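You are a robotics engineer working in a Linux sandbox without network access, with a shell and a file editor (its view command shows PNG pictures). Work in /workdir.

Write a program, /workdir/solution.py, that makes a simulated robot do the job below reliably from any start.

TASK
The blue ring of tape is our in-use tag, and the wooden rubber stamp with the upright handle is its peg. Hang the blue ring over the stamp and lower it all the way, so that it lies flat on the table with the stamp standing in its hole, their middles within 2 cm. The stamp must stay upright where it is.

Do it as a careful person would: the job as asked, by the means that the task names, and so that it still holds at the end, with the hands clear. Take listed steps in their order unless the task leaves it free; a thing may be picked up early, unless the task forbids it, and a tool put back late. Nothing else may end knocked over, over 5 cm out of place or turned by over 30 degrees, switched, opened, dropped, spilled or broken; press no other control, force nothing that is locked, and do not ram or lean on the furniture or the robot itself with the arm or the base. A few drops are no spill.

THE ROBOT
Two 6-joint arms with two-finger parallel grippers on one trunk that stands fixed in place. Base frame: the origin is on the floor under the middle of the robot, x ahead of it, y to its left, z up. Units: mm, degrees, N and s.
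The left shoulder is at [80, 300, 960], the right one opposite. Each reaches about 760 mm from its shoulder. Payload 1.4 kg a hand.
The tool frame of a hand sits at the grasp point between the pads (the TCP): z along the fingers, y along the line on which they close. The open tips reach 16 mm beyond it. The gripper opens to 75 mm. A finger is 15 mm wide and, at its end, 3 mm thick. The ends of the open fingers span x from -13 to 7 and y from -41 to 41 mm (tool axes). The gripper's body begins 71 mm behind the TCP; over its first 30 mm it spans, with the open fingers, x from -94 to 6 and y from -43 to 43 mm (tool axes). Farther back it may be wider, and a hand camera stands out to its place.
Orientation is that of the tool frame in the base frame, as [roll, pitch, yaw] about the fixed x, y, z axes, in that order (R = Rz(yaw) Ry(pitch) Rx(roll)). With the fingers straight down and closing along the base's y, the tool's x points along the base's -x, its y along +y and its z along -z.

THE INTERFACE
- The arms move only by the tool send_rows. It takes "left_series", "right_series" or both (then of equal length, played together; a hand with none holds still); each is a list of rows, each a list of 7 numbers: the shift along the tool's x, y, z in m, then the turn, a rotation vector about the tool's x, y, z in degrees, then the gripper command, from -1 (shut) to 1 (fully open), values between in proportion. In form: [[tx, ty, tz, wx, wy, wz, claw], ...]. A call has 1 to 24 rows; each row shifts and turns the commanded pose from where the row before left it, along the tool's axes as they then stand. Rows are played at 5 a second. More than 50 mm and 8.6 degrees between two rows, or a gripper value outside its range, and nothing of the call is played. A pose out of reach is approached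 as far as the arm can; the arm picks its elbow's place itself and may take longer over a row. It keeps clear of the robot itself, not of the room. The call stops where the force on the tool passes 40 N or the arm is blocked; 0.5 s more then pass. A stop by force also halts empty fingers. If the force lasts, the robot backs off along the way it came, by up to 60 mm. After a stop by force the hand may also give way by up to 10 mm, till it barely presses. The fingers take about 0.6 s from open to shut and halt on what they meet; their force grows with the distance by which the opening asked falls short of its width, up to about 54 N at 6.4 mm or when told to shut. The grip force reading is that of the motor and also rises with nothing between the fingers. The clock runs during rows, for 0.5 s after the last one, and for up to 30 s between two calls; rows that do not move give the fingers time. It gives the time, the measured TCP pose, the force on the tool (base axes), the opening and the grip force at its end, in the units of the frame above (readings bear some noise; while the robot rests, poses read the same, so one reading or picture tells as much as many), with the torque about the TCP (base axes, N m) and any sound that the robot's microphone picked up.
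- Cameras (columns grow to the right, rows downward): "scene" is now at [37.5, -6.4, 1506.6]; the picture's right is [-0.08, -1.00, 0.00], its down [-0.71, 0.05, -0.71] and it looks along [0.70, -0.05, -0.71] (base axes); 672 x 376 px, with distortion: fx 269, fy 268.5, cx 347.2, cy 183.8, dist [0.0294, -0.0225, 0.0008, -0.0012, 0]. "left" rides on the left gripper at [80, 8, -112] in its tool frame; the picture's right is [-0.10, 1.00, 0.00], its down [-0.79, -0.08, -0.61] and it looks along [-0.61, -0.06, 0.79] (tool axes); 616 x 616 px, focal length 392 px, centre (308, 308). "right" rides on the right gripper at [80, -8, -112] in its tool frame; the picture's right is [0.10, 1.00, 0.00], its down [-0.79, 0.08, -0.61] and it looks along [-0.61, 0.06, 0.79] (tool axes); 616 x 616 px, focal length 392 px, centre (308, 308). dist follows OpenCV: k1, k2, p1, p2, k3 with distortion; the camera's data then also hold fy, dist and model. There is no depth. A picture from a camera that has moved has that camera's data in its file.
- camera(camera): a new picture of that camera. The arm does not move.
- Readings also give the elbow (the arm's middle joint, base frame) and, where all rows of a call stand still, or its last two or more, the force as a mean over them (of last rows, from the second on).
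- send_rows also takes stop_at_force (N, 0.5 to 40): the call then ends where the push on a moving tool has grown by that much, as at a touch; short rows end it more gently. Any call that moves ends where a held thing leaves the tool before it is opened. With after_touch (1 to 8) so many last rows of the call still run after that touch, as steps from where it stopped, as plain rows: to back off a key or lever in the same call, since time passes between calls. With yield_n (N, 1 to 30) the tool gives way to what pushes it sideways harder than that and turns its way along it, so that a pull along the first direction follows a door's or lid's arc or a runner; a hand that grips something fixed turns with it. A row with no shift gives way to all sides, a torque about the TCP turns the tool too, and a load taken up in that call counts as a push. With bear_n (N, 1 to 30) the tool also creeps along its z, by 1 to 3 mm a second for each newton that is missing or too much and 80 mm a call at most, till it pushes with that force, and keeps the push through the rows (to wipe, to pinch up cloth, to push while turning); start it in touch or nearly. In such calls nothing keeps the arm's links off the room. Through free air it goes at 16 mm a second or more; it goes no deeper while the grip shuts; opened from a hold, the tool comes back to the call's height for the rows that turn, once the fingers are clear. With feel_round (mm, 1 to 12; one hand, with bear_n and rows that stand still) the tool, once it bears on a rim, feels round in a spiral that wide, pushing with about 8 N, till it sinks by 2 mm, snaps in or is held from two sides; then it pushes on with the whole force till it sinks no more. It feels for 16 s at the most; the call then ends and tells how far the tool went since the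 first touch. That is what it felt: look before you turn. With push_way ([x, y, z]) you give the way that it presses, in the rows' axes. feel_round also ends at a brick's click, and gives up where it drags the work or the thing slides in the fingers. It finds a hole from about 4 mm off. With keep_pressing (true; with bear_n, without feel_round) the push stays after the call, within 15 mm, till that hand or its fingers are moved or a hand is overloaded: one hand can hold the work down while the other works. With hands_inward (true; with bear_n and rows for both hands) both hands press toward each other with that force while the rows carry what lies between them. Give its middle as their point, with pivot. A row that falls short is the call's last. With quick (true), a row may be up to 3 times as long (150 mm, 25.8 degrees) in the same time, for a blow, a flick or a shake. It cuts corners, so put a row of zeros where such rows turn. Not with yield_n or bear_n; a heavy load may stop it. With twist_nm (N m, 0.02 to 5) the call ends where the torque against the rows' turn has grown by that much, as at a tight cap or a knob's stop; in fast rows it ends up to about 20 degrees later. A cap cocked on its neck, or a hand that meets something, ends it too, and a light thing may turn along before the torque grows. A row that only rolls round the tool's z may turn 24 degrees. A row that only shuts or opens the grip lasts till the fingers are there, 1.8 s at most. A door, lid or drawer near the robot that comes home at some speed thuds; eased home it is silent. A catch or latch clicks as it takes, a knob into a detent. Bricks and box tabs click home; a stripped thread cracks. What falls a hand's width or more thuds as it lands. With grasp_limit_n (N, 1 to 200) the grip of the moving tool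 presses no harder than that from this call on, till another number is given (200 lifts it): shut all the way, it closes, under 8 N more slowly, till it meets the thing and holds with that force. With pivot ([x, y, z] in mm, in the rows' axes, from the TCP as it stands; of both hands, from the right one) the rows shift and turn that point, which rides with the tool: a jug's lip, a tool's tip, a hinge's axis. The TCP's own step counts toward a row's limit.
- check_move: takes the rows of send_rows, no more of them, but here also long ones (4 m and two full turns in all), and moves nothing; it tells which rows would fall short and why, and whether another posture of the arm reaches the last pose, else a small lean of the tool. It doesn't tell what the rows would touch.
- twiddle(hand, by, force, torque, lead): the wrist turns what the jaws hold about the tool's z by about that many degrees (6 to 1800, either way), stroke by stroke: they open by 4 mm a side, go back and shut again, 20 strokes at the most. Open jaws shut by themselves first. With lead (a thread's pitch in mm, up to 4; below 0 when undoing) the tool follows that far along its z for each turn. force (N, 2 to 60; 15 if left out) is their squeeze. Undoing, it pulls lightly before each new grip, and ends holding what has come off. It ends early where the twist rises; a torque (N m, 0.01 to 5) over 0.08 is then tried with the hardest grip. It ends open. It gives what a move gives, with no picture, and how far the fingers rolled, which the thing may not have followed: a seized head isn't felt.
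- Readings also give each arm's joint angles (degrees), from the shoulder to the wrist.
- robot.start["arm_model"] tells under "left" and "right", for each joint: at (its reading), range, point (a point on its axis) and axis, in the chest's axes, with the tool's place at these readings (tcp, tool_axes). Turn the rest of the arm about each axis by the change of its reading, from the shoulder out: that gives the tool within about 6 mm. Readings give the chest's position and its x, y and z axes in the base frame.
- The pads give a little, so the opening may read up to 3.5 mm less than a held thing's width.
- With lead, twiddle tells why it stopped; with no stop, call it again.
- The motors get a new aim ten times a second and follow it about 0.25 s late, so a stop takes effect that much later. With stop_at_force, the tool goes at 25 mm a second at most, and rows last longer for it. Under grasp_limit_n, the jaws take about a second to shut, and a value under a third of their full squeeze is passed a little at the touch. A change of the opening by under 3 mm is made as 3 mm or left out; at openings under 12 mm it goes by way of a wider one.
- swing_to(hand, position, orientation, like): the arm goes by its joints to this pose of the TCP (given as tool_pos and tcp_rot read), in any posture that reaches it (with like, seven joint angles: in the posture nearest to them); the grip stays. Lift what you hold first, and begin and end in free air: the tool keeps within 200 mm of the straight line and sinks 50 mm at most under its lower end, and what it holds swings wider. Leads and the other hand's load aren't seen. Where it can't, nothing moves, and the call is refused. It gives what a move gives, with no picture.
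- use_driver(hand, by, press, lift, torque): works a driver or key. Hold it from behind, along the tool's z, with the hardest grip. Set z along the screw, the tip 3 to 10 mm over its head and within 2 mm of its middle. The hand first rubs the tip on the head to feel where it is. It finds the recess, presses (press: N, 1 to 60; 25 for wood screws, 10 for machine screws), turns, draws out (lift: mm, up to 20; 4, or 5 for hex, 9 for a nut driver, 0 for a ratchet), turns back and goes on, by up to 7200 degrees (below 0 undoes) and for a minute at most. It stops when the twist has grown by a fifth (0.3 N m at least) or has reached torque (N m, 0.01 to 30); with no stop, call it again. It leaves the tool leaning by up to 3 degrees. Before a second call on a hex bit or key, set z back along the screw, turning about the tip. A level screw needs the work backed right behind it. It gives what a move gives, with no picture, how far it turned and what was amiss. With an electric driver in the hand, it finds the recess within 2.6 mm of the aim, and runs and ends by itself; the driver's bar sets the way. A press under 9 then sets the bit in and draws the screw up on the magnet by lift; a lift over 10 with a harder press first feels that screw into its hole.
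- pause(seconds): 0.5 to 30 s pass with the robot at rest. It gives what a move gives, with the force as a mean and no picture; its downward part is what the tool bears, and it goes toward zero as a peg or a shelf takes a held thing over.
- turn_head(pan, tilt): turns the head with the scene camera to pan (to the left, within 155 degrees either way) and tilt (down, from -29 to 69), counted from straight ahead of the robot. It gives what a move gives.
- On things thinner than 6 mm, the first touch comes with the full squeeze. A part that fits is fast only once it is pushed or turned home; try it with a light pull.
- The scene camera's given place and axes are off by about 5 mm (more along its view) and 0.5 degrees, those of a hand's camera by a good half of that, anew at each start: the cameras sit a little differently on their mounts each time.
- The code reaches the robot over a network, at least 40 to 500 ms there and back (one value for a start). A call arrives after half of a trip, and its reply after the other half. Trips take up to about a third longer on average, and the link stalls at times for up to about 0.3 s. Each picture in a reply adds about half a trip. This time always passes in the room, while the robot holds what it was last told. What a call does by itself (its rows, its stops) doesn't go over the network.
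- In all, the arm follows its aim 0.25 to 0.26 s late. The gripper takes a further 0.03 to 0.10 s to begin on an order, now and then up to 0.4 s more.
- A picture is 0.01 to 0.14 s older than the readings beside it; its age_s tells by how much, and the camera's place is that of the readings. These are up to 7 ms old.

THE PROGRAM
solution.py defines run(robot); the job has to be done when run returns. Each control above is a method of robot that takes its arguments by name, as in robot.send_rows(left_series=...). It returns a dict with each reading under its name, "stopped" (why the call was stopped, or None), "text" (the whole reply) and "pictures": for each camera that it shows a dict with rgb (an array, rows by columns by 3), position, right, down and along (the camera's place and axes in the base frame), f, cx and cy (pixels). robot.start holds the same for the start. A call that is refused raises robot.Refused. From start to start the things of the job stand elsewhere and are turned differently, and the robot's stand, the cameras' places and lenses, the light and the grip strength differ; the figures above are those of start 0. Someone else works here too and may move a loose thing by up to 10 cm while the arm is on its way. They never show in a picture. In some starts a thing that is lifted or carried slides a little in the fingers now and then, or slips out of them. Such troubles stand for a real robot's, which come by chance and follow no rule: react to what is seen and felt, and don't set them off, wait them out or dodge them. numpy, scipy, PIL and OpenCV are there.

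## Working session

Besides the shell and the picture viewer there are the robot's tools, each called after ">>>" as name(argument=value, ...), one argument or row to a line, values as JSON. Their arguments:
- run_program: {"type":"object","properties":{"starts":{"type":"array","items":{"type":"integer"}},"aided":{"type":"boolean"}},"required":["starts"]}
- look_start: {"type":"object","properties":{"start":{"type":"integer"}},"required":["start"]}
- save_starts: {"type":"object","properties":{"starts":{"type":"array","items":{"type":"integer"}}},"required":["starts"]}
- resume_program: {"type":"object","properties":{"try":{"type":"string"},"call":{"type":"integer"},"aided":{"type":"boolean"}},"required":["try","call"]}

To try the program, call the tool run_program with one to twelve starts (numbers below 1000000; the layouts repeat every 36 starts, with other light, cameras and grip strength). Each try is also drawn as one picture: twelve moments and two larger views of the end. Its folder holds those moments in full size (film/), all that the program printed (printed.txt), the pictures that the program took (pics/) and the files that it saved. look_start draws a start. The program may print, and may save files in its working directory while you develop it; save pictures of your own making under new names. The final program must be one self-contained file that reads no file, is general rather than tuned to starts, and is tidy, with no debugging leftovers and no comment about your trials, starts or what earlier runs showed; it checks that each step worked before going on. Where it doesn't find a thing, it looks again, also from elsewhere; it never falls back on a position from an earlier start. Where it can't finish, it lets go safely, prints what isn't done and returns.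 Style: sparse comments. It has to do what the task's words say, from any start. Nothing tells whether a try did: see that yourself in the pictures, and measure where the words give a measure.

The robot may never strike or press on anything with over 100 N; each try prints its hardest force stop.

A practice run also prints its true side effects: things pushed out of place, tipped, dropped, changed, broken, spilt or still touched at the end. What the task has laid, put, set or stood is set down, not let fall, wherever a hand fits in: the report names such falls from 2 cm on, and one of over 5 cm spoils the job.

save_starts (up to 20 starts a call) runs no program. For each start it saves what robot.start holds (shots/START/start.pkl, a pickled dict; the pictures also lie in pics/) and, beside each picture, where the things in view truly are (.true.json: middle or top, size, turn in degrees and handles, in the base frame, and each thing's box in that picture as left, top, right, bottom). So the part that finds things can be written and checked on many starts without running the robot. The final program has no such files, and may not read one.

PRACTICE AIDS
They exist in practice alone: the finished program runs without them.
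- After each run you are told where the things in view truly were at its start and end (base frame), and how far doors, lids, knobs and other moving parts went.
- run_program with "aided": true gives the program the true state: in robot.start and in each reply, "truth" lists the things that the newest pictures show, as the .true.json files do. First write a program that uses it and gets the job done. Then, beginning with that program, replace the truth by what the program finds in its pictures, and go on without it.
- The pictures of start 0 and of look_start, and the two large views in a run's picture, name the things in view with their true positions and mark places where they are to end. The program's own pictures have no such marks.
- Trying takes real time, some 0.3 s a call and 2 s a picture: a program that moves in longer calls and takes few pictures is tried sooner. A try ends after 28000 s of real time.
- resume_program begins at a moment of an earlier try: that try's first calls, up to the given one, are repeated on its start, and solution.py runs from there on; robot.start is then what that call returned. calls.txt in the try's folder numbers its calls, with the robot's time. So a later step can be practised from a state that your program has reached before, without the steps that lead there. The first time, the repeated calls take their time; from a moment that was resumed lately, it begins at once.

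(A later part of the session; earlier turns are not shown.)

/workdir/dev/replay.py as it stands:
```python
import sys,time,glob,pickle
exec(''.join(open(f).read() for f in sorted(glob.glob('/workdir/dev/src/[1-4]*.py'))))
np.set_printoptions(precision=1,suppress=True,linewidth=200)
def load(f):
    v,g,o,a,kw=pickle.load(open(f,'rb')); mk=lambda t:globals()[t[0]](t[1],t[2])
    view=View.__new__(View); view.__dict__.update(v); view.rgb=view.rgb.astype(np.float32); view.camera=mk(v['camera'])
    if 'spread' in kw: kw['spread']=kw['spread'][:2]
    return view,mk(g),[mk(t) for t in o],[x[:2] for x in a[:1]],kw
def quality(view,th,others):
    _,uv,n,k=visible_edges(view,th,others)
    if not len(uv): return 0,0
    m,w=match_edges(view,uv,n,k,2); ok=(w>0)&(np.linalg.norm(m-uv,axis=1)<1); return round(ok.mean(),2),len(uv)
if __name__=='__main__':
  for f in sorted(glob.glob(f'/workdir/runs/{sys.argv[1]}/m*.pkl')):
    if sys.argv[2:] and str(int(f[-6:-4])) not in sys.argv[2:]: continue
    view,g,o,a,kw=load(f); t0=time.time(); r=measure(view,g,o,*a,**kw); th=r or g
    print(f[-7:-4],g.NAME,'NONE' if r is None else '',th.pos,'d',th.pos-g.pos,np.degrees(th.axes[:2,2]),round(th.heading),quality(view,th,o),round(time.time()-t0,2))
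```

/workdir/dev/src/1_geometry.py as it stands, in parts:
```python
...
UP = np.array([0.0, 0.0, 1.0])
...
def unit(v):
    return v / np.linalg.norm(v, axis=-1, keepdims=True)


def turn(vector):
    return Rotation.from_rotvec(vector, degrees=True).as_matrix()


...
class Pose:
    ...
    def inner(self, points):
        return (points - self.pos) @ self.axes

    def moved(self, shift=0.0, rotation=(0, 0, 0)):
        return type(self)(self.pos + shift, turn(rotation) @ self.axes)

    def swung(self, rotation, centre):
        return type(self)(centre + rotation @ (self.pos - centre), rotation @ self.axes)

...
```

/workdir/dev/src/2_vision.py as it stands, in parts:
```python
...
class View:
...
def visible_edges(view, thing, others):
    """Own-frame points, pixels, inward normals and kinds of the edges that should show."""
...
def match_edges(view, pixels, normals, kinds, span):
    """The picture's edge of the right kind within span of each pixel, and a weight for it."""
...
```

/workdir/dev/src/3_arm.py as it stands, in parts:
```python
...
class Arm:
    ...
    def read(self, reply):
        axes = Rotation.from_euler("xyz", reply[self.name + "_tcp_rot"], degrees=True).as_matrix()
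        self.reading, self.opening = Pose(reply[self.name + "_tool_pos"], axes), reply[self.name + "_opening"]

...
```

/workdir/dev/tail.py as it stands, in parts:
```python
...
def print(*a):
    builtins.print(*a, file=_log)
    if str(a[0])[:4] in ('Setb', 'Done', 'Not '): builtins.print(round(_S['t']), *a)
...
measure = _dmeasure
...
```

View /workdir/view/a.png

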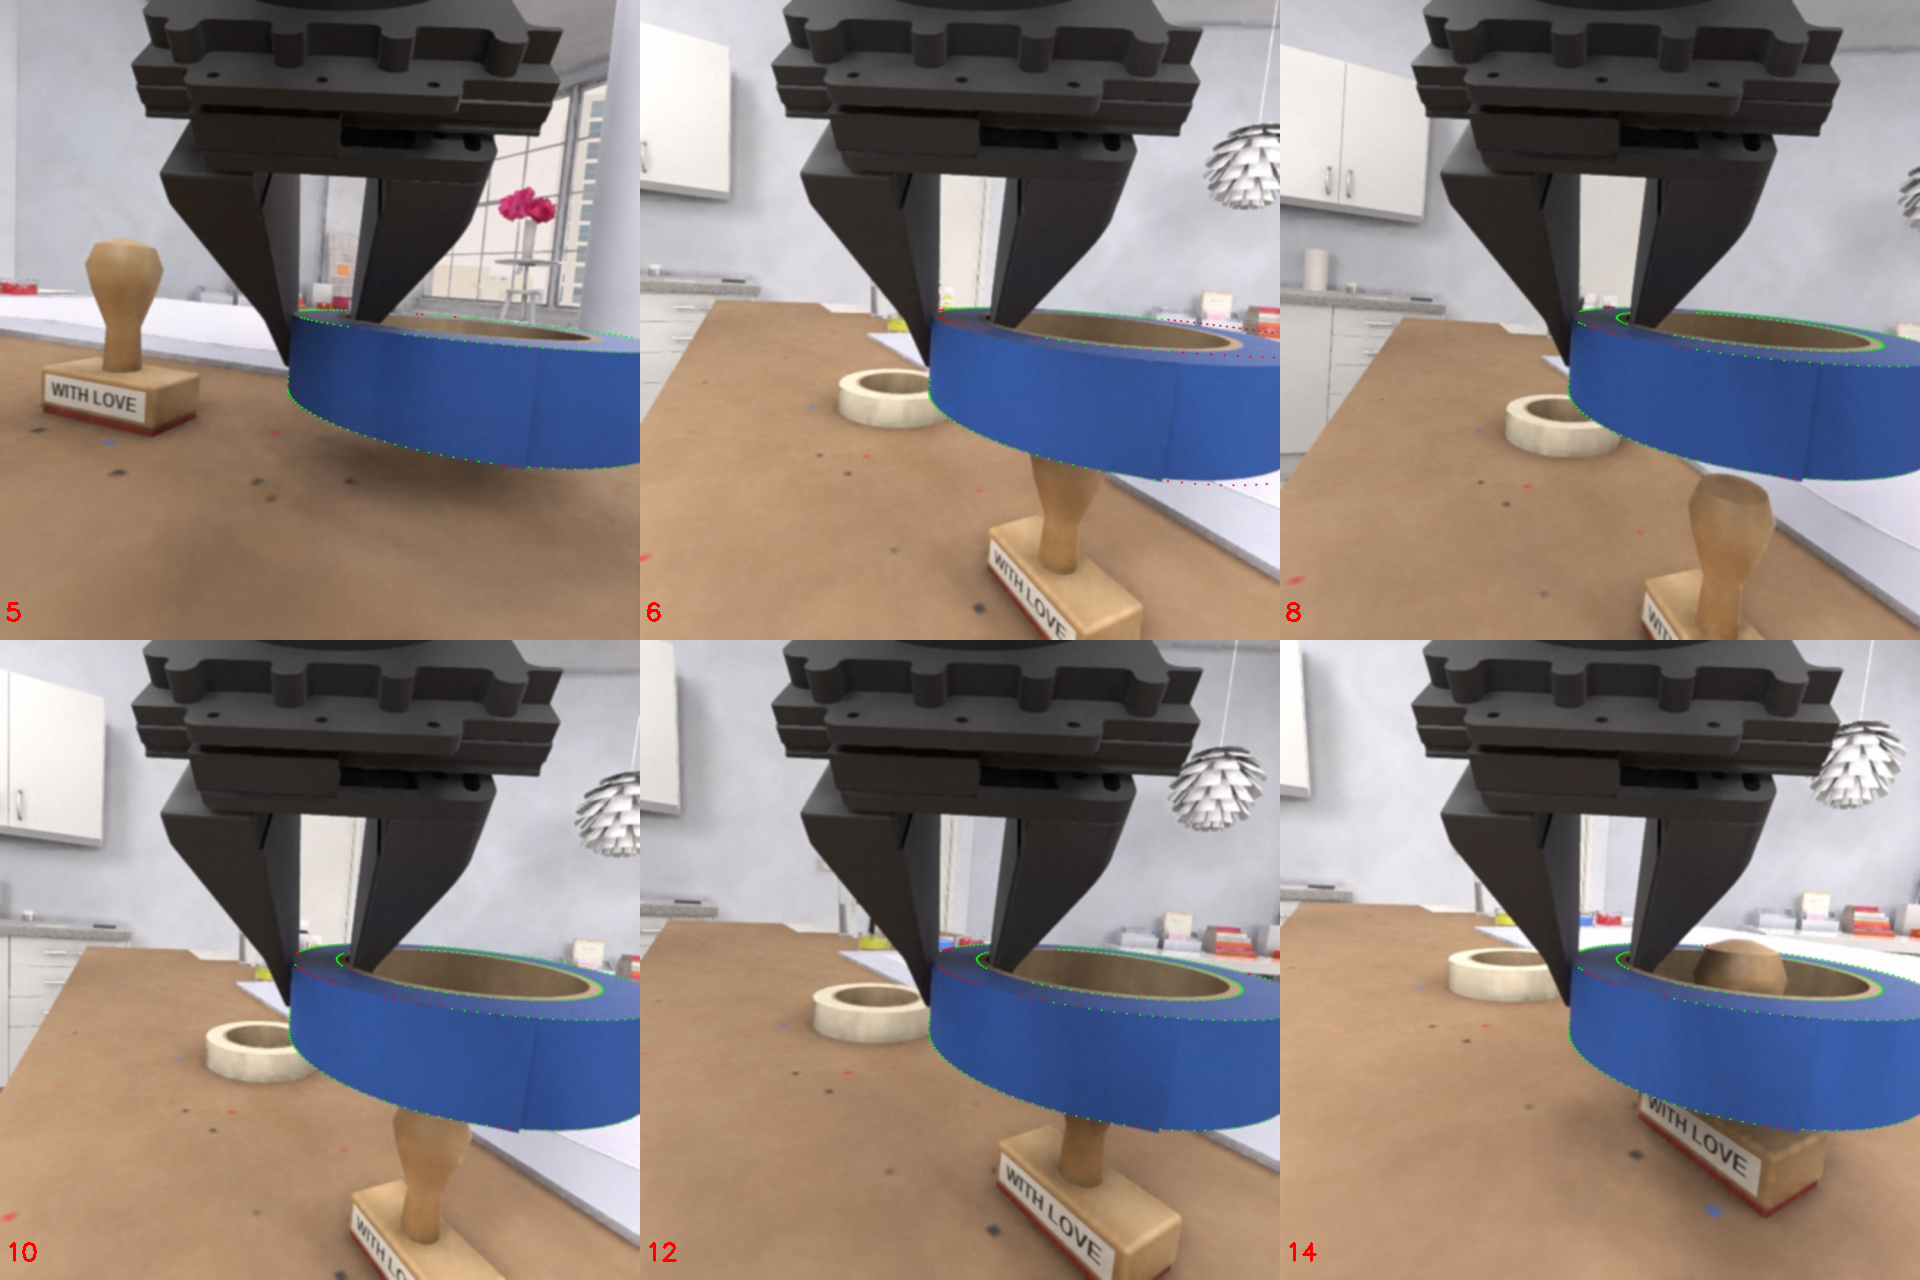

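```bash
cd /workdir/dev; cat > t_cand.py <<'EOF'
from replay import *
view,g,o,a,kw=load(f'/workdir/runs/{sys.argv[1]}/m{int(sys.argv[2]):02d}.pkl')
a=pickle.load(open(f'/workdir/runs/{sys.argv[1]}/m{int(sys.argv[2]):02d}.pkl','rb'))[3]
F=fit
def fit(view,guess,others,spread,spans):
    r=F(view,guess,others,spread,spans); print('start',guess.pos-g.pos,np.degrees(guess.axes[:2,2]),'->',r[0].pos-g.pos,np.degrees(r[0].axes[:2,2]),r[1:],r[0].inner(view.camera.pos)); return r
import replay; replay.fit=fit
measure(view,g,o,*a,**kw)
EOF
python3 t_cand.py 012_start53 6
```

```text
start [0. 0. 0.] [0.8 0.6] -> [-2.1 -6.3  1. ] [-0.2 -0.1] (76, 47) [-133.1   39.3   35.4]
start [-8.1 13.7 32. ] [-18.  -33.3] -> [-9.8 10.2 32.3] [-22.  -30.8] (16, 172) [-100.5   37.4   98. ]
start [-3.9  9.9 31.7] [-19.4 -32.3] -> [-10.3   3.6  29.8] [-20.  -28.8] (24, 157) [-101.8   35.4   89.6]
start [-2.1  7.8 24.8] [-16.4 -26.1] -> [-6.9  7.  23.1] [-14.5 -25.2] (26, 170) [-114.5   34.7   82.5]
start [-8.5 13.6 26.3] [-14.9 -27.6] -> [-9.3 13.6 21.8] [-12.1 -25.6] (33, 177) [-117.8   37.8   82.7]
start [-0.3  4.2 13.7] [-11.7 -18.3] -> [1.8 5.1 9.4] [ -8.7 -11.9] (30, 171) [-132.2   39.5   63.3]
start [-2.7  7.1 16.2] [-11.8 -19.4] -> [-0.6  7.8 12.4] [-10.8 -14.5] (31, 172) [-129.2   39.2   68.9]
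start [ 6.3 -9.  -4.6] [-5.2 -7.4] -> [ -4.6 -21.7  -0.1] [ 0.4 -3. ] (42, 80) [-120.3   37.6   39.2]
start [-0.1  2.9  8.9] [ -7.7 -12.1] -> [1.7 3.4 6.2] [-6.  -8.9] (41, 162) [-134.8   39.4   56.2]
start [ 0.3 -0.8 -1.3] [-2.  -4.1] -> [ -4.9 -11.7  -0.6] [-0.6 -2.7] (91, 93) [-125.6   39.6   41.4]
start [ 2.5 -3.3 -1.6] [-2.2 -3.9] -> [ -5.1 -12.2  -0.5] [-0.5 -2.7] (96, 91) [-126.    36.9   41.2]
start [ 0.8 -2.7 -4.6] [2. 2.] -> [ 1.9  4.2 -8.5] [4.2 3.8] (54, 97) [-148.3   35.9   29.3]
start [ 3.1 -5.3 -4.8] [1.9 2.2] -> [ 4.2 -1.4 -8.2] [4.4 3.6] (63, 91) [-145.7   37.8   29.1]
start [  6.9 -13.5 -11.9] [7.2 9.4] -> [ 3.  -9.  -0.8] [-1.6  3.5] (37, 100) [-138.6   29.3   34. ]
start [  8.9 -16.1 -11.9] [7.2 9.5] -> [ 3.2 -9.2 -0.3] [-2.1  3.3] (42, 95) [-138.9   26.2   34.7]
start [ 15.4 -30.2 -18. ] [13.6 15.1] -> [ 10.  -16.7  -5.6] [0.9 8.8] (34, 90) [-144.    19.5   26.4]
start [ 16.8 -32.6 -18. ] [13.8 15. ] -> [ 11.7 -24.3 -10.8] [ 6.6 12.1] (32, 33) [-143.4   25.4   15.8]
start [ 14.8 -28.6 -17.3] [17. 19.] -> [ 30.5   2.7 -24. ] [19.9 25.1] (36, 56) [-173.    26.1  -42.2]
start [ 13.3 -26.2 -17.4] [16.8 19.1] -> [ 24.3   7.  -23.2] [21.6 23.8] (43, 50) [-170.3   24.5  -44.3]
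start [ 10.9 -20.7 -14.8] [19.  22.8] -> [ 13.    8.3 -21.3] [22.1 21.4] (61, 60) [-163.6   24.7  -37.7]
start [ 12.5 -23.2 -14.8] [19.4 22.6] -> [ 18.   -0.2 -18.8] [21.3 24.4] (32, 61) [-159.3   27.4  -43.1]
start [ 11.5 -19.7 -11.7] [21.4 25.9] -> [ 11.2   8.1 -20.9] [22.1 20.9] (62, 65) [-162.4   24.7  -36.2]
start [ 13.1 -22.2 -11.8] [21.8 25.7] -> [  8.3  11.7 -21. ] [23. 20.] (58, 80) [-163.7   18.1  -36.4]
```

```bash
cd /workdir/dev; cat > b_held.py <<'EOF'
import sys,time,glob,pickle,re
src=''.join(open(f).read() for f in sorted(glob.glob('/workdir/dev/src/[1-4]*.py')))
for rep in sys.argv[2:]:
    a,b=rep.split('=>'); assert a in src,a; src=src.replace(a,b)
exec(src); np.set_printoptions(precision=1,suppress=True,linewidth=200)
def load(f):
    v,g,o,a,kw=pickle.load(open(f,'rb')); mk=lambda t:globals()[t[0]](t[1],t[2])
    view=View.__new__(View); view.__dict__.update(v); view.rgb=view.rgb.astype(np.float32); view.camera=mk(v['camera'])
    return view,mk(g),[mk(t) for t in o],a,kw
def quality(view,th,others):
    _,uv,n,k=visible_edges(view,th,others)
    m,w=match_edges(view,uv,n,k,2); ok=(w>0)&(np.linalg.norm(m-uv,axis=1)<1); return round(ok.mean(),2)
rng=np.random.default_rng(0); files=[f for f in sorted(glob.glob('/workdir/runs/01[1-9]*/m*.pkl'))]
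N=int(sys.argv[1]); held=[f for f in files if len(pickle.load(open(f,'rb'))[3])==2] if not glob.glob('held.txt') else open('held.txt').read().split()
open('held.txt','w').write(' '.join(held))
pick=[held[i] for i in rng.permutation(len(held))[:N]]+['/workdir/runs/012_start53/m06.pkl','/workdir/runs/011_start25/m05.pkl']
bad=none=0; t0=time.time(); Q=[]; E=[]
for f in pick:
    view,g,o,a,kw=load(f); piv=a[1]; y=unit(piv[-1]); ref=measure(view,g,o,*a); 
    if ref is None: print('ref none',f); continue
    Q.append(quality(view,ref,o))
    if Q[-1]<.85: print('lowq',f[14:],Q[-1])
    x=np.cross(y,UP); side=np.sign((view.camera.pos-ref.pos)@y); pad=ref.pos+15*ref.axes[:,2]
    g2=ref.swung(turn(y*rng.uniform(-12,12)),pad).moved(x*rng.uniform(-8,8)+UP*rng.uniform(-4,8)+y*rng.uniform(-1.5,1.5))
    r=measure(view,g2,o,*a)
    if r is None: none+=1; print('none',f[14:]); continue
    e=np.linalg.norm(r.pos-ref.pos); E.append(e)
    if e>1.5: bad+=1; print('bad',f[14:],r.pos-ref.pos,quality(view,r,o),Q[-1])
print('n',len(pick),'bad',bad,'none',none,'q',np.percentile(Q,[0,10,50]).round(2).tolist(),'err',np.percentile(E,[50,90]).round(2).tolist(),round(time.time()-t0))
EOF
rm -f held.txt; export OMP_NUM_THREADS=1 OPENBLAS_NUM_THREADS=1; python3 b_held.py 1 >/dev/null; (python3 b_held.py 70 > /tmp/a.txt &  python3 b_held.py 70 '(0.58, 0.58, 0.58)=>(0.3, 0.5, 0.8)' 'RING_HEIGHT + 15=>RING_HEIGHT + 7' > /tmp/b.txt; wait); cat /tmp/a.txt; echo; cat /tmp/b.txt
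```

```text
lowq 012_start38/m12.pkl 0.84
lowq 012_start38/m14.pkl 0.82
none 012_start48/m06.pkl
none 012_start48/m05.pkl
ref none /workdir/runs/012_start53/m08.pkl
lowq 012_start38/m10.pkl 0.84
lowq 012_start53/m06.pkl 0.6
lowq 011_start25/m05.pkl 0.78
n 72 bad 0 none 2 q [0.6, 0.88, 0.95] err [0.02, 0.07] 49

lowq 012_start38/m12.pkl 0.83
lowq 012_start38/m14.pkl 0.82
bad 011_start32/m08.pkl [ -1.9   1.8 -11.3] 0.63 0.98
none 012_start48/m05.pkl
lowq 012_start45/m14.pkl 0.83
lowq 012_start38/m10.pkl 0.83
n 72 bad 1 none 1 q [0.82, 0.87, 0.94] err [0.02, 0.05] 45
```

```bash
cd /workdir/dev; cat build.sh; wc -l src/*.py tail.py; cat src/1_geometry.py src/2_vision.py
```

```text
#!/bin/bash
cd /workdir/dev
if [ "$1" = final ]; then cat src/[1-4]*.py > ../solution.py; else cat src/[1-4]*.py tail.py > ../solution.py; fi
python3 -m py_compile ../solution.py && echo built $1
  234 src/1_geometry.py
  217 src/2_vision.py
  175 src/3_arm.py
  214 src/4_job.py
   63 tail.py
  903 total
"""Hangs the blue ring of tape over the rubber stamp and lowers it to the table.

The scene camera finds both things. One hand takes the ring by its wall, and that hand's camera
guides it down over the stamp by fitting the outlines of both. Units are mm and degrees.
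"""
from contextlib import suppress

import cv2
import numpy as np
from scipy.ndimage import map_coordinates
from scipy.spatial import cKDTree
from scipy.spatial.transform import Rotation

UP = np.array([0.0, 0.0, 1.0])
CORNERS = np.array([(-1, -1), (1, -1), (1, 1), (-1, 1)])
TABLE = 900.0

RING_RADIUS, CORE_RADIUS, HOLE_RADIUS, RING_HEIGHT = 56.0, 41.1, 38.0, 24.9
BLOCK, SOLE = np.array([31.0, 14.9]), np.array([29.9, 13.9])
SOLE_TOP, BLOCK_TOP, STAMP_TOP = 3.0, 21.0, 78.0
HANDLE = np.array([(7.95, BLOCK_TOP), (6.85, 39.7), (12.95, 56), (15.45, 65.9), (11.95, 75), (3, STAMP_TOP),
                   (0, STAMP_TOP)])
LABEL = np.array([(27.05 * x, -15.25, 11.85 + 6.1 * z) for x, z in CORNERS])

# Kinds of edge, by the step in colour from outside to inside.
ANY, BLUE, GLOSSY, BRIGHT, WHITE, RED = range(6)
STEPS = np.array([(0, 0, 0), (-0.75, -0.2, 0.6), (-0.75, -0.2, 0.6), (0.58, 0.58, 0.58), (0, 0.45, 0.9),
                  (-0.1, -0.85, -0.5)])
GLARE = np.array([-0.5, 0, 0.85])


class Trouble(Exception):
    """A step did not work out."""


# ---------------------------------------------------------------- geometry

def unit(v):
    return v / np.linalg.norm(v, axis=-1, keepdims=True)


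def turn(vector):
    return Rotation.from_rotvec(vector, degrees=True).as_matrix()


def twist(axes):
    return Rotation.from_matrix(axes).as_rotvec(degrees=True)


def yawed(heading):
    return turn(np.multiply.outer(heading, UP))


def turn_between(a, b):
    axis = np.cross(a, b)
    sine = np.linalg.norm(axis)
    return turn(axis / max(sine, 1e-9) * np.degrees(np.arctan2(sine, a @ b)))


def bearing(v):
    return np.degrees(np.arctan2(v[1], v[0]))


def apart(a, b):
    return np.hypot(*(a.pos - b.pos)[:2])


class Pose:
    def __init__(self, pos, axes=np.eye(3)):
        self.pos, self.axes = np.asarray(pos, float), axes

    def __matmul__(self, other):
        return type(other)(self.pos + self.axes @ other.pos, self.axes @ other.axes)

    def inverse(self):
        return Pose(-self.pos @ self.axes, self.axes.T)

    def outer(self, points):
        return points @ self.axes.T + self.pos

    def inner(self, points):
        return (points - self.pos) @ self.axes

    def moved(self, shift=0.0, rotation=(0, 0, 0)):
        return type(self)(self.pos + shift, turn(rotation) @ self.axes)

    def swung(self, rotation, centre):
        return type(self)(centre + rotation @ (self.pos - centre), rotation @ self.axes)

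    @property
    def heading(self):
        return bearing((self.axes[1, 1], -self.axes[0, 1]))

    @property
    def tilt(self):
        return np.degrees(np.arccos(np.clip(self.axes[2, 2], -1, 1)))

    @property
    def lean(self):
        return turn_between(UP, self.axes[:, 2])

    @property
    def lowest(self):
        """The height of the lowest point of a ring in this pose."""
        return self.pos[2] - RING_RADIUS * np.sin(np.radians(self.tilt))


# ---------------------------------------------------------------- the two things
# An edge is a row of point, tangent, inward direction and kind, in the thing's own frame.

def line(a, b, inward, kind):
    a, b = np.array(a, float), np.array(b, float)
    n = max(2, int(np.linalg.norm(b - a) / 2))
    points = a + np.outer((np.arange(n) + 1) / (n + 1), b - a)
    return np.hstack([points, np.tile([*unit(b - a), *inward, kind], (n, 1))])


def arc(r, z, angles, inward, kind):
    c, s, one = np.cos(angles), np.sin(angles), np.ones_like(angles)
    return np.stack([r * c, r * s, z * one, -s, c, 0 * one,
                     inward[0] * c, inward[0] * s, inward[1] * one, kind * one], 1)


def round_angles(count):
    return np.linspace(0, 2 * np.pi, count, endpoint=False)


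def lathe_edges(profile, eye, kind, crease):
    """Outline of a turned shape as seen from eye; profile holds (r, z) from foot to top."""
    edges, profile = [], np.array(profile, float)
    along = unit(np.diff(profile, axis=0))
    normals = along[:, ::-1] * [1, -1]
    distance, facing = np.hypot(*eye[:2]), np.arctan2(eye[1], eye[0])
    for i, ((r, z), (nr, nz)) in enumerate(zip(profile, normals)):
        cosine = (nr * r - nz * (eye[2] - z)) / (nr * distance) if abs(nr) > 1e-6 else 2
        for side in (-1, 1) if abs(cosine) < 1 else ():
            angle = facing + side * np.arccos(cosine)
            out = np.array([np.cos(angle), np.sin(angle)])
            r_next, z_next = profile[i + 1]
            edges.append(line([*(r * out), z], [*(r_next * out), z_next], [*(-nr * out), -nz], kind))
        if i and along[i - 1] @ normals[i] > 0:
            angles = round_angles(int(2.5 * r))
            below, above = (n[0] * (distance * np.cos(angles - facing) - r) + n[1] * (eye[2] - z) > 0
                            for n in normals[i - 1:i + 1])
            edges.append(arc(r, z, angles[below != above], -normals[i - 1] - normals[i], kind))
            if i == crease:
                edges.append(arc(r, z, angles[below & above], along[i], BRIGHT))
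    return edges


def drum(*profile):
    return np.array([(r * np.cos(a), r * np.sin(a), z) for r, z in profile for a in round_angles(20)])


def slab(half, *heights):
    return np.array([(*(corner * half), z) for corner in CORNERS for z in heights])


class Ring(Pose):
    """The blue ring; its origin is the middle of its lower face."""
    NAME, YAWS, LIKENESS, ON_WOOD = "blue ring", (0,), 0.5, 0.1
    HULL = drum((RING_RADIUS, 0), (RING_RADIUS, RING_HEIGHT))

    @staticmethod
    def edges(eye):
        profile = [(HOLE_RADIUS, 0), (RING_RADIUS, 0), (RING_RADIUS, RING_HEIGHT), (HOLE_RADIUS, RING_HEIGHT)]
        edges = np.vstack(lathe_edges(profile, eye, BLUE, 2))
        if eye[2] > RING_HEIGHT + 15:
            edges = np.vstack([edges, arc(CORE_RADIUS, RING_HEIGHT, round_angles(100), (1, 0), BLUE)])
            edges[(edges[:, 2] == RING_HEIGHT) & (edges[:, 9] == BLUE), 9] = GLOSSY
        return edges

    @staticmethod
    def contains(points, grow):
        r, z = np.hypot(points[..., 0], points[..., 1]), points[..., 2]
        return (r > HOLE_RADIUS - grow) & (r < RING_RADIUS + grow) & (z > -grow) & (z < RING_HEIGHT + grow)

    @staticmethod
    def patches(eye):
        return [(drum((RING_RADIUS + 12, 0)), (140, 108, 80)),
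                (Ring.HULL, (45, 62, 105)),
                (drum((RING_RADIUS, RING_HEIGHT)), (70, 100, 160)),
                (drum((CORE_RADIUS, RING_HEIGHT)), (120, 98, 72))]


class Stamp(Pose):
    """The stamp; its origin is the middle of its sole, x runs along the block, the label faces -y."""
    NAME, YAWS, LIKENESS, ON_WOOD = "stamp", range(0, 360, 20), 0.73, 0.4
    HULL = np.vstack([slab(BLOCK, 0, BLOCK_TOP), drum(*HANDLE[3:5])])

    @staticmethod
    def edges(eye):
        def rounded(a, b, out):
            normal = unit(np.cross(b - a, eye - a))
            normal *= np.sign(normal @ out)
            return line(a + 2 * normal, b + 2 * normal, -normal, ANY)

        edges = lathe_edges(HANDLE, eye, ANY, 4)
        edges.append(arc(*HANDLE[0], np.arctan2(eye[1], eye[0]) + np.linspace(-1.2, 1.2, 9), (1, 0), BRIGHT))
        sole, low, high = slab(SOLE, 0), slab(BLOCK - 2, SOLE_TOP + 2), slab(BLOCK - 2, BLOCK_TOP - 2)
        outs = [np.array([*(CORNERS[i - 1] + CORNERS[i]) / 2, 0]) for i in range(4)]
        seen = [out @ eye > np.abs(out[:2]) @ BLOCK for out in outs]
        for i, out in enumerate(outs):
            edges.append(line(sole[i - 1], sole[i], UP, RED) if seen[i] else rounded(high[i - 1], high[i], out + UP))
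            if seen[i] != seen[i - 1]:
                edges.append(rounded(low[i - 1], high[i - 1], out + outs[i - 1]))
            if unit(eye - LABEL.mean(0))[1] < -0.2:
                edges.append(line(LABEL[i - 1], LABEL[i], -out[[0, 2, 1]], WHITE))
        return np.vstack(edges)

    @staticmethod
    def contains(points, grow):
        block = (np.abs(points - 12 * UP) < np.array([*(BLOCK - 0.5), 8]) + grow).all(-1)
        radius = np.interp(points[..., 2], HANDLE[:, 1], HANDLE[:, 0], -9, -9)
        return block | (np.hypot(points[..., 0], points[..., 1]) < radius + grow)

    @staticmethod
    def patches(eye):
        label = [(LABEL, (197, 172, 145)), ((LABEL - 12 * UP) * [0.85, 1, 0.33] + 12 * UP, (114, 98, 82))]
        return [(slab(BLOCK + 16, 0), (148, 114, 84)),
                (slab(BLOCK + 7, 0), (132, 100, 73)),
                (slab(SOLE, 0, SOLE_TOP), (50, 10, 22)),
                (slab(BLOCK, SOLE_TOP, BLOCK_TOP), (138, 103, 69)),
                (slab(BLOCK, BLOCK_TOP), (202, 162, 118)),
                *(label if eye[1] < -BLOCK[1] else []),
                (drum(*HANDLE[:3]), (143, 102, 61)),
                (drum(*HANDLE[2:5]), (190, 146, 96)),
                (drum(HANDLE[4]), (224, 180, 129))]

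    def gap(self, points):
        return (np.abs(self.inner(points)[..., :2]) - BLOCK).max(-1)



# ---------------------------------------------------------------- pictures

class View:
    def __init__(self, picture):
        self.rgb = cv2.GaussianBlur(np.asarray(picture["rgb"], np.float32), (0, 0), 0.7)
        axes = Rotation.from_matrix([picture[key] for key in ("right", "down", "along")]).as_matrix().T
        self.camera = Pose(picture["position"], axes)
        self.focal = np.array([picture["f"], picture.get("fy", picture["f"])])
        self.centre = np.array([picture["cx"], picture["cy"]]) - 0.5
        self.dist = np.array(picture.get("dist", np.zeros(5)), float)
        self.clear = np.pad(np.ones(np.array(self.rgb.shape[:2]) - 10, np.uint8), 5)

    def distort(self, xy):
        k1, k2, p1, p2, _ = self.dist
        x, y = xy[..., 0], xy[..., 1]
        r2 = np.minimum(x * x + y * y, 2.5)
        gain = 1 + k1 * r2 + k2 * r2 * r2
        return np.stack([x * gain + 2 * p1 * x * y + p2 * (r2 + 2 * x * x),
                         y * gain + 2 * p2 * x * y + p1 * (r2 + 2 * y * y)], -1)

    def project(self, points):
        local = self.camera.inner(points)
        return self.distort(local[..., :2] / np.maximum(local[..., 2:], 1.0)) * self.focal + self.centre

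    def ray(self, pixel):
        xy = seen = (pixel - self.centre) / self.focal
        for _ in range(5):
            xy = xy + seen - self.distort(xy)
        return self.camera.axes @ unit(np.append(xy, 1.0))

    def on_table(self, pixel):
        ray = self.ray(pixel)
        return self.camera.pos + ray * (TABLE - self.camera.pos[2]) / ray[2]

    def fill(self, mask, points, value):
        cv2.fillConvexPoly(mask, cv2.convexHull(self.project(points).round().astype(np.int32)), value)


def sample(image, pixels, order=0):
    return map_coordinates(image, [pixels[..., 1], pixels[..., 0]], order=order)


def visible_edges(view, thing, others):
    """Own-frame points, pixels, inward normals and kinds of the edges that should show."""
    eye = view.camera.pos
    edges = thing.edges(thing.inner(eye))
    points = thing.outer(edges[:, :3])
    rays = points[:, None] + unit(eye - points)[:, None] * np.arange(2.0, 120, 2)[:, None]
    shown = sample(view.clear, view.project(points)) > 0
    for body in (thing, *others):
        shown &= ~body.contains(body.inner(rays), -0.4 if body is thing else 1.5).any(1)
    edges = edges[shown]
    pixels, ahead, inside = (view.project(thing.outer(edges[:, :3] + 0.1 * step))
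                             for step in (0, edges[:, 3:6], edges[:, 6:9]))
    normals = unit(ahead - pixels)[:, ::-1] * [1, -1]
    normals *= np.sign(((inside - pixels) * normals).sum(1))[:, None]
    return edges[:, :3], pixels, normals, edges[:, 9].astype(int)


def contrast(slopes, kinds):
    """How strongly steps in colour show their kinds of edge."""
    strength = np.einsum("...c,...c", slopes, STEPS[kinds])
    if np.any(kinds == GLOSSY):
        strength = np.where(kinds == GLOSSY, np.maximum(strength, slopes @ GLARE), strength)
    return np.where(kinds == ANY, np.linalg.norm(slopes, axis=-1), strength) if np.any(kinds == ANY) else strength


def match_edges(view, pixels, normals, kinds, span):
    """The picture's edge of the right kind within span of each pixel, and a weight for it."""
    steps = np.arange(-span - 1, span + 1.01, 0.5)
    across = pixels[:, None] + steps[:, None] * normals[:, None]
    colour = np.stack([sample(view.rgb[..., c], across, 1) for c in range(3)], -1)
    strength = contrast(colour[:, 2:] - colour[:, :-2], kinds[:, None])
    middle = strength[:, 1:-1]
    peaks = (middle >= strength[:, :-2]) & (middle > strength[:, 2:]) & (middle > 2.5)
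    score = peaks * np.sqrt(np.abs(middle)) * np.exp(-(steps[2:-2] / span) ** 2)
    rows, best = np.arange(len(pixels)), score.argmax(1)
    a, b, c = (strength[rows, best + k] for k in range(3))
    weights = (score[rows, best] > 0) * np.clip(b / 12, 0, 1)
    offsets = steps[best + 2] + 0.25 * (a - c) / np.minimum(a - 2 * b + c, -1e-6)
    return pixels + np.where(weights > 0, offsets, 0)[:, None] * normals, weights


def fit(view, guess, others, spread, spans):
    """Fits the outline to the picture; spread is the doubt in the guess's place and angles.

    Gives the thing and the numbers of its edge points that were met and missed."""
    trust, change, thing = np.repeat(spread, 3) ** -2.0, np.zeros(6), guess
    trust[5] = 1e6 if isinstance(guess, Ring) else trust[5] / 2
    for span in spans:
        own, pixels, normals, kinds = visible_edges(view, thing, others)
        if len(own) < 20:
            return guess, 0, 20
        found, weights = match_edges(view, pixels, normals, kinds, span)
        for _ in range(5):
            points = thing.outer(own)
            gaps, *nudged = (((view.project(points + step) - found) * normals).sum(1) for step in (0, *np.eye(3)))
            slopes = np.stack(nudged, 1) - gaps[:, None]
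            slopes = np.hstack([slopes, np.radians(np.cross(points - thing.pos, slopes))])
            weighted = slopes.T * 2 * weights / (1 + (4 * gaps / span) ** 2)
            change -= np.linalg.solve(weighted @ slopes + np.diag(trust), weighted @ gaps + trust * change)
            thing = guess.moved(change[:3], change[3:])
    met = int(((weights > 0) & (np.abs(gaps) < 1)).sum())
    return thing, met, len(own) - met


def swings(view, thing, others, radius=56, count=2):
    """The thing swung about the camera to where its outline best meets the picture's edges."""
    _, pixels, normals, kinds = visible_edges(view, thing, others)
    if len(pixels) < 20:
        return
    small = cv2.GaussianBlur(cv2.pyrDown(view.rgb), (0, 0), 0.8)
    across, down = (np.pad(cv2.Sobel(small, -1, *order) / 8, ((radius, radius), (radius, radius), (0, 0)))
                    for order in ((1, 0), (0, 1)))
    size = 2 * radius + 1
    score = np.zeros((size, size), np.float32)
    for (u, v), normal, kind in zip((pixels / 2).round().astype(int), normals, kinds):
        slope = across[v:v + size, u:u + size] * normal[0] + down[v:v + size, u:u + size] * normal[1]
        score += np.tanh(contrast(slope, kind) / (18 if kind == ANY else 9))
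    middle = pixels.mean(0)
    for _ in range(count):
        peak = cv2.minMaxLoc(score)[3]
        cv2.circle(score, peak, 5, -1e3, -1)
        yield thing.swung(turn_between(view.ray(middle), view.ray(middle + 2 * (np.array(peak) - radius))),
                          view.camera.pos)


def measure(view, guess, others=(), spread=(3, 1.5), turns=(np.zeros(3),), trusted=True):
    """The thing as a hand camera shows it, or None.

    Unless a trusted guess fits as it is, it is sought widely, in each of the given turns."""
    fits = [fit(view, guess, others, spread, (10, 6, 4, 2, 2))]
    if fits[0][1] < 5 * fits[0][2] or not trusted:
        fits += [fit(view, start, others, (15, 6), (12, 8, 6, 4, 2, 2))
                 for rotation in turns for start in swings(view, guess.moved(0, rotation), others)]
    thing, met, missed = max(fits, key=lambda result: result[1] - result[2])
    return thing if met > 1.5 * missed else None


def shades(rgb):
    """Brightness, red against blue and green against both, as logarithms."""
    mix = np.array([(0.4, 0.45, 0.15), (1.2, 0, -1.2), (-0.5, 1, -0.5)], np.float32)
    return np.log(rgb + 20) @ mix.T


def portrait(view, thing):
    """A painted picture of the thing on the table, its mask and its corner in the view."""
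    patches = [(view.project(thing.outer(points)), colour)
               for points, colour in thing.patches(thing.inner(view.camera.pos))]
    pixels = np.vstack([outline for outline, _ in patches])
    corner = np.floor(pixels.min(0)).astype(int) - 1
    size = np.ceil(pixels.max(0)).astype(int) + 2 - corner
    canvas = np.zeros((4 * size[1], 4 * size[0], 4), np.uint8)
    for outline, colour in patches:
        hull = cv2.convexHull(((outline - corner) * 4 + 1.5).round().astype(np.int32))
        cv2.fillConvexPoly(canvas, hull, (*colour, 255))
    image = cv2.resize(canvas, tuple(size), interpolation=cv2.INTER_AREA).astype(np.float32)
    image = cv2.GaussianBlur(image, (0, 0), 0.9)
    rgb = image[..., :3] * 255 / np.maximum(image[..., 3:], 1)
    return shades(rgb)[..., :2], (image[..., 3] > 180).astype(np.uint8), corner


def table_grid(gap):
    x, y = np.meshgrid(np.arange(0, 900, gap), np.arange(-1000, 1000, gap))
    return np.stack([x, y, np.full(x.shape, TABLE)], -1)


class Overview:
    """A picture of the table: its bare wood, and where the things stand on it."""

    def __init__(self, view):
        self.view, self.shades = view, shades(view.rgb)
        tones = np.stack([sample(self.shades[..., c], view.project(table_grid(10))) for c in range(3)], -1)
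        brown = tones[(tones[..., 0] > 4.3) & (tones[..., 1] > 0.25)]
        off = self.shades - (np.median(brown, axis=0) if len(brown) else 0)
        self.wood = (np.abs(off - (-0.05, 0.05, 0)) < (0.4, 0.22, 0.06)).all(-1).astype(np.uint8)

    def likeness(self, guess, reach):
        """How well the picture matches the thing within reach of the guess, and where."""
        view, middle = self.view, self.view.project(guess.pos)
        image, mask, corner = portrait(view, guess)
        margin = np.abs(view.project(guess.pos + slab(reach, 0)) - middle).max(0).astype(int) + 1
        (u0, v0), (u1, v1) = np.maximum([corner - margin, corner + margin + mask.shape[::-1]], 0)
        window, wood = self.shades[v0:v1, u0:u1, :2], self.wood[v0:v1, u0:u1]
        if (np.array(wood.shape) < mask.shape).any():
            return -1.0, guess
        score = cv2.matchTemplate(window, image, cv2.TM_CCOEFF_NORMED, mask=mask)
        on_wood = cv2.matchTemplate(wood, mask, cv2.TM_CCORR) > guess.ON_WOOD * mask.sum()
        _, best, _, at = cv2.minMaxLoc(np.where(on_wood & np.isfinite(score), score, np.float32(-1)))
        return best, type(guess)(view.on_table(middle + (u0, v0) + at - corner), guess.axes)

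    def find(self, kind):
        near_wood = cv2.dilate(self.wood, np.ones((31, 31), np.uint8))
        places = table_grid(120).reshape(-1, 3)
        places = places[sample(near_wood, self.view.project(places)) > 0]
        rough = [max((self.likeness(kind(place, yawed(yaw)), 65) for yaw in kind.YAWS[::2]), key=lambda m: m[0])
                 for place in places]
        fine = [self.likeness(kind(thing.pos, yawed(yaw)), 8)
                for _, thing in sorted(rough, key=lambda m: -m[0])[:4] for yaw in kind.YAWS]
        score, thing = max(fine, key=lambda m: m[0], default=(-1, None))
        return thing if score > kind.LIKENESS else None

    def chart(self, things):
        """Points on the table that other things take up, and places with room for the ring."""
        bare = self.wood.copy()
        for thing in things:
            self.view.fill(bare, thing.outer(thing.HULL * 1.2), 1)
        grid = table_grid(5)
        bare = cv2.medianBlur(sample(bare, self.view.project(grid)), 5)
        outline = max(cv2.findContours(bare, cv2.RETR_EXTERNAL, cv2.CHAIN_APPROX_SIMPLE)[0], key=cv2.contourArea)
        top = cv2.fillConvexPoly(np.zeros_like(bare), cv2.convexHull(outline), 1)
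        taken = (cv2.erode(top, np.ones((11, 11), np.uint8)) > 0) & (bare == 0)
        roomy = 5 * cv2.distanceTransform(top & bare, cv2.DIST_L2, 5) > RING_RADIUS + 15
        return grid[taken], grid[::7, ::7][roomy[::7, ::7]]
```

```bash
cd /workdir/dev; cat src/3_arm.py
```

```text
# ---------------------------------------------------------------- arms

FINGER = np.array([(7, 0, 17), (7, 4, 17), (-13, 0, 12), (8, 25, -50), (8, 26, -72), (8, 0, -72), (-60, 0, -50)])
CAMERA = np.array([80.0, 0.0, -112.0])
UPPER_ARM, FOREARM = 264.0, 252.3
TRAVEL, SAG = TABLE + 128, 12.0


def wall_grip(side, pitch):
    """The tool in the ring's frame, astride the wall to the left (1) or right (-1) of the hole."""
    return Pose((-5, 46.5 * side, 21.5), turn((0, -pitch, 0)) @ np.diag([-1.0, 1.0, -1.0]))


class Arm:
    """Goals are poses of the ring that the grip holds, or would hold."""

    def __init__(self, robot, name):
        self.robot, self.name, self.outward = robot, name, 1 if name == "left" else -1
        self.base = np.array(robot.start["chest position"]) + (60, 300 * self.outward, 0)
        self.skew = Pose(np.zeros(3))
        self.grip = wall_grip(0, 45)
        self.held = None
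        self.read(robot.start)
        self.aim, self.jaws = self.reading, self.opening

    def read(self, reply):
        axes = Rotation.from_euler("xyz", reply[self.name + "_tcp_rot"], degrees=True).as_matrix()
        self.reading, self.opening = Pose(reply[self.name + "_tool_pos"], axes), reply[self.name + "_opening"]

    @property
    def tool(self):
        return self.reading @ self.skew

    @property
    def at(self):
        return self.tool @ self.grip.inverse()

    @property
    def aimed(self):
        return self.aim @ self.skew @ self.grip.inverse()

    @property
    def side(self):
        return np.sign(self.grip.pos[1])

    def command(self, goal, grip=None):
        return goal @ (grip or self.grip) @ self.skew.inverse()

    def slack(self, tool):
        """About how many mm a tool pose lies within the limits of elbow and wrist."""
        x, z = tool.axes[..., 0], tool.axes[..., 2]
        wrist = tool.pos - 166.6 * z - 43.5 * x - self.base
        pitch = np.arctan2((z * unit(wrist * (1, 1, 0))).sum(-1), z[..., 2]) % (2 * np.pi)
        out = np.hypot(wrist[..., 0], wrist[..., 1]) - 20 - 74 * np.sin(pitch)
        up = wrist[..., 2] - 74 * np.cos(pitch)
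        span = np.hypot(out, up)
        bend = np.arccos(np.minimum((span ** 2 + FOREARM ** 2 - UPPER_ARM ** 2) / (2 * span * FOREARM), 1))
        return np.minimum(UPPER_ARM + FOREARM - span, 4 * (98 - np.degrees(pitch - np.arctan2(out, up) - bend)))

    def leaned(self, goal):
        """The goal, tipped back as far as the arm needs to reach it."""
        axis = np.cross(unit((goal.pos - self.base) * (1, 1, 0)), UP)
        for angle in np.arange(0, 30, 0.25):
            if self.slack(self.command(goal.moved(0, angle * axis))) > 3:
                return goal.moved(0, angle * axis)
        raise Trouble("a place is out of reach")

    def send(self, path):
        claw = float(np.clip(self.jaws / 37.5 - 1, -1, 1))
        for first in range(0, len(path), 24):
            poses = [self.aim, *path[first:first + 24]]
            rows = [[*(a.inner(b.pos) / 1000).tolist(), *twist(a.axes.T @ b.axes).tolist(), claw]
                    for a, b in zip(poses, poses[1:])]
            reply = self.robot.send_rows(**{self.name + "_series": rows})
            self.read(reply)
            self.aim = self.reading if reply["stopped"] else poses[-1]
            if self.held and self.opening < 10:
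                self.held = None
                raise Trouble("the ring slipped out of the fingers")
            if reply["stopped"]:
                raise Trouble(reply["stopped"])

    def go(self, goal, pace=30):
        """Sends the arm to the goal on a path that turns about its base."""
        start, goal = self.aimed, self.leaned(goal)
        swing = (bearing(goal.pos - self.base) - bearing(start.pos - self.base) + 180) % 360 - 180
        unswung = goal.swung(yawed(-swing), self.base)
        shift, rotation = unswung.pos - start.pos, twist(unswung.axes @ start.axes.T)
        length = np.linalg.norm(shift) + 9 * abs(swing)
        count = 1 + int(max(length / pace, (np.linalg.norm(rotation) + abs(swing)) / 6))
        self.send([self.command(start.moved(t * shift, t * rotation).swung(yawed(t * swing), self.base))
                   for t in np.arange(1, count + 1) / count])

    def steer(self, goal, step, within=2.0, tries=4):
        """Brings the readings to the goal in steps, against sag and friction; ends on a support."""
        start, pressed = self.at, 0.0
        shift, rotation = goal.pos - start.pos, twist(goal.axes @ start.axes.T)
        count = 1 + int(np.linalg.norm(shift) / step)
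        for i in range(1, count + tries + 1):
            at, share = self.at, min(1.0, i / count)
            target = start.moved(share * shift, share * rotation)
            self.go(self.aimed.moved(target.pos - at.pos, twist(target.axes @ at.axes.T)), pace=min(step, 20))
            asked, sunk = at.pos[2] - target.pos[2], at.pos[2] - self.at.pos[2]
            pressed = pressed + asked if asked > 1 and sunk < 0.2 * asked else 0.0
            if pressed > 16 and goal.pos[2] < TABLE + 40:
                return self.go(self.aimed.moved(0.7 * pressed * UP))
            if i >= count and apart(self.at, goal) < within and abs(self.at.pos[2] - goal.pos[2]) < 1.5 + within:
                return

    def set_jaws(self, opening):
        self.jaws = opening
        self.send([self.aim] * 4)

    def lift(self):
        self.steer(self.at.moved(30 * UP), 11, within=6, tries=1)

    def rise(self, height=TRAVEL):
        if TABLE - 25 < self.at.pos[2] < TABLE + 30:
            self.lift()
        if self.at.pos[2] < height - 12:
            self.go(self.aimed.moved((height - self.at.pos[2]) * UP))

    def carry(self, goal):
        self.rise(goal.pos[2])
        self.go(goal.moved(SAG * UP))

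    def park(self):
        axes = yawed(60 * self.outward)
        goal = Pose((self.base + 340 * axes[:, 0]) * (1, 1, 0) + TRAVEL * UP, axes)
        if apart(self.aimed, goal) > 60:
            self.rise()
            self.go(goal)

    def look(self):
        view = View(self.robot.camera(camera=self.name)["pictures"][self.name])
        view.camera = self.tool @ self.reading.inverse() @ view.camera
        for side in (-1, 1):
            view.fill(view.clear, self.tool.outer((FINGER + (0, self.opening / 2, 0)) * (1, side, 1)), 0)
        return view

    def look_at(self, thing):
        """A picture of the thing, taken by the empty hand from a little way off."""
        self.rise()
        self.grip, self.jaws = wall_grip(0, 45), 47
        goal = Pose(thing.pos * (1, 1, 0) + TRAVEL * UP, yawed(bearing(thing.pos - self.base))) @ Pose((-120, 0, 0))
        while self.slack(self.command(goal)) < 10 and apart(goal, thing) < 300:
            goal = goal @ Pose((-10, 0, 0))
        self.go(goal)
        return self.look()

    def level(self, thing):
        """Learns how the hand is tilted against its readings from a thing that stands level."""
        rotation = turn_between(thing.axes[:, 2], UP)
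        self.skew = Pose(np.zeros(3), self.reading.axes.T @ rotation @ self.tool.axes)
        return thing.swung(rotation, self.reading.pos)

    def check_hold(self, view, others=()):
        """Measures how the ring sits in the fingers, and gives the ring."""
        pivots = np.outer(np.arange(-30, 31, 6), self.tool.axes[:, 1])
        ring = measure(view, self.tool @ self.held, others, (3, 3), pivots)
        if ring is None:
            raise Trouble("the ring does not show in the fingers")
        ring = Ring(ring.pos, ring.lean @ yawed(self.tool.heading))
        self.held, self.grip = self.tool.inverse() @ ring, ring.inverse() @ self.tool
        while self.grip.outer(CAMERA)[2] < 25:
            self.grip = self.grip.swung(turn((0, 0.5, 0)), np.zeros(3))
        return ring

    def let_go(self):
        self.held = None
        self.set_jaws(self.opening + 8)
        self.lift()
        self.steer(self.at @ Pose((-10, 18 * self.side, 25)), 35, within=8, tries=1)
```

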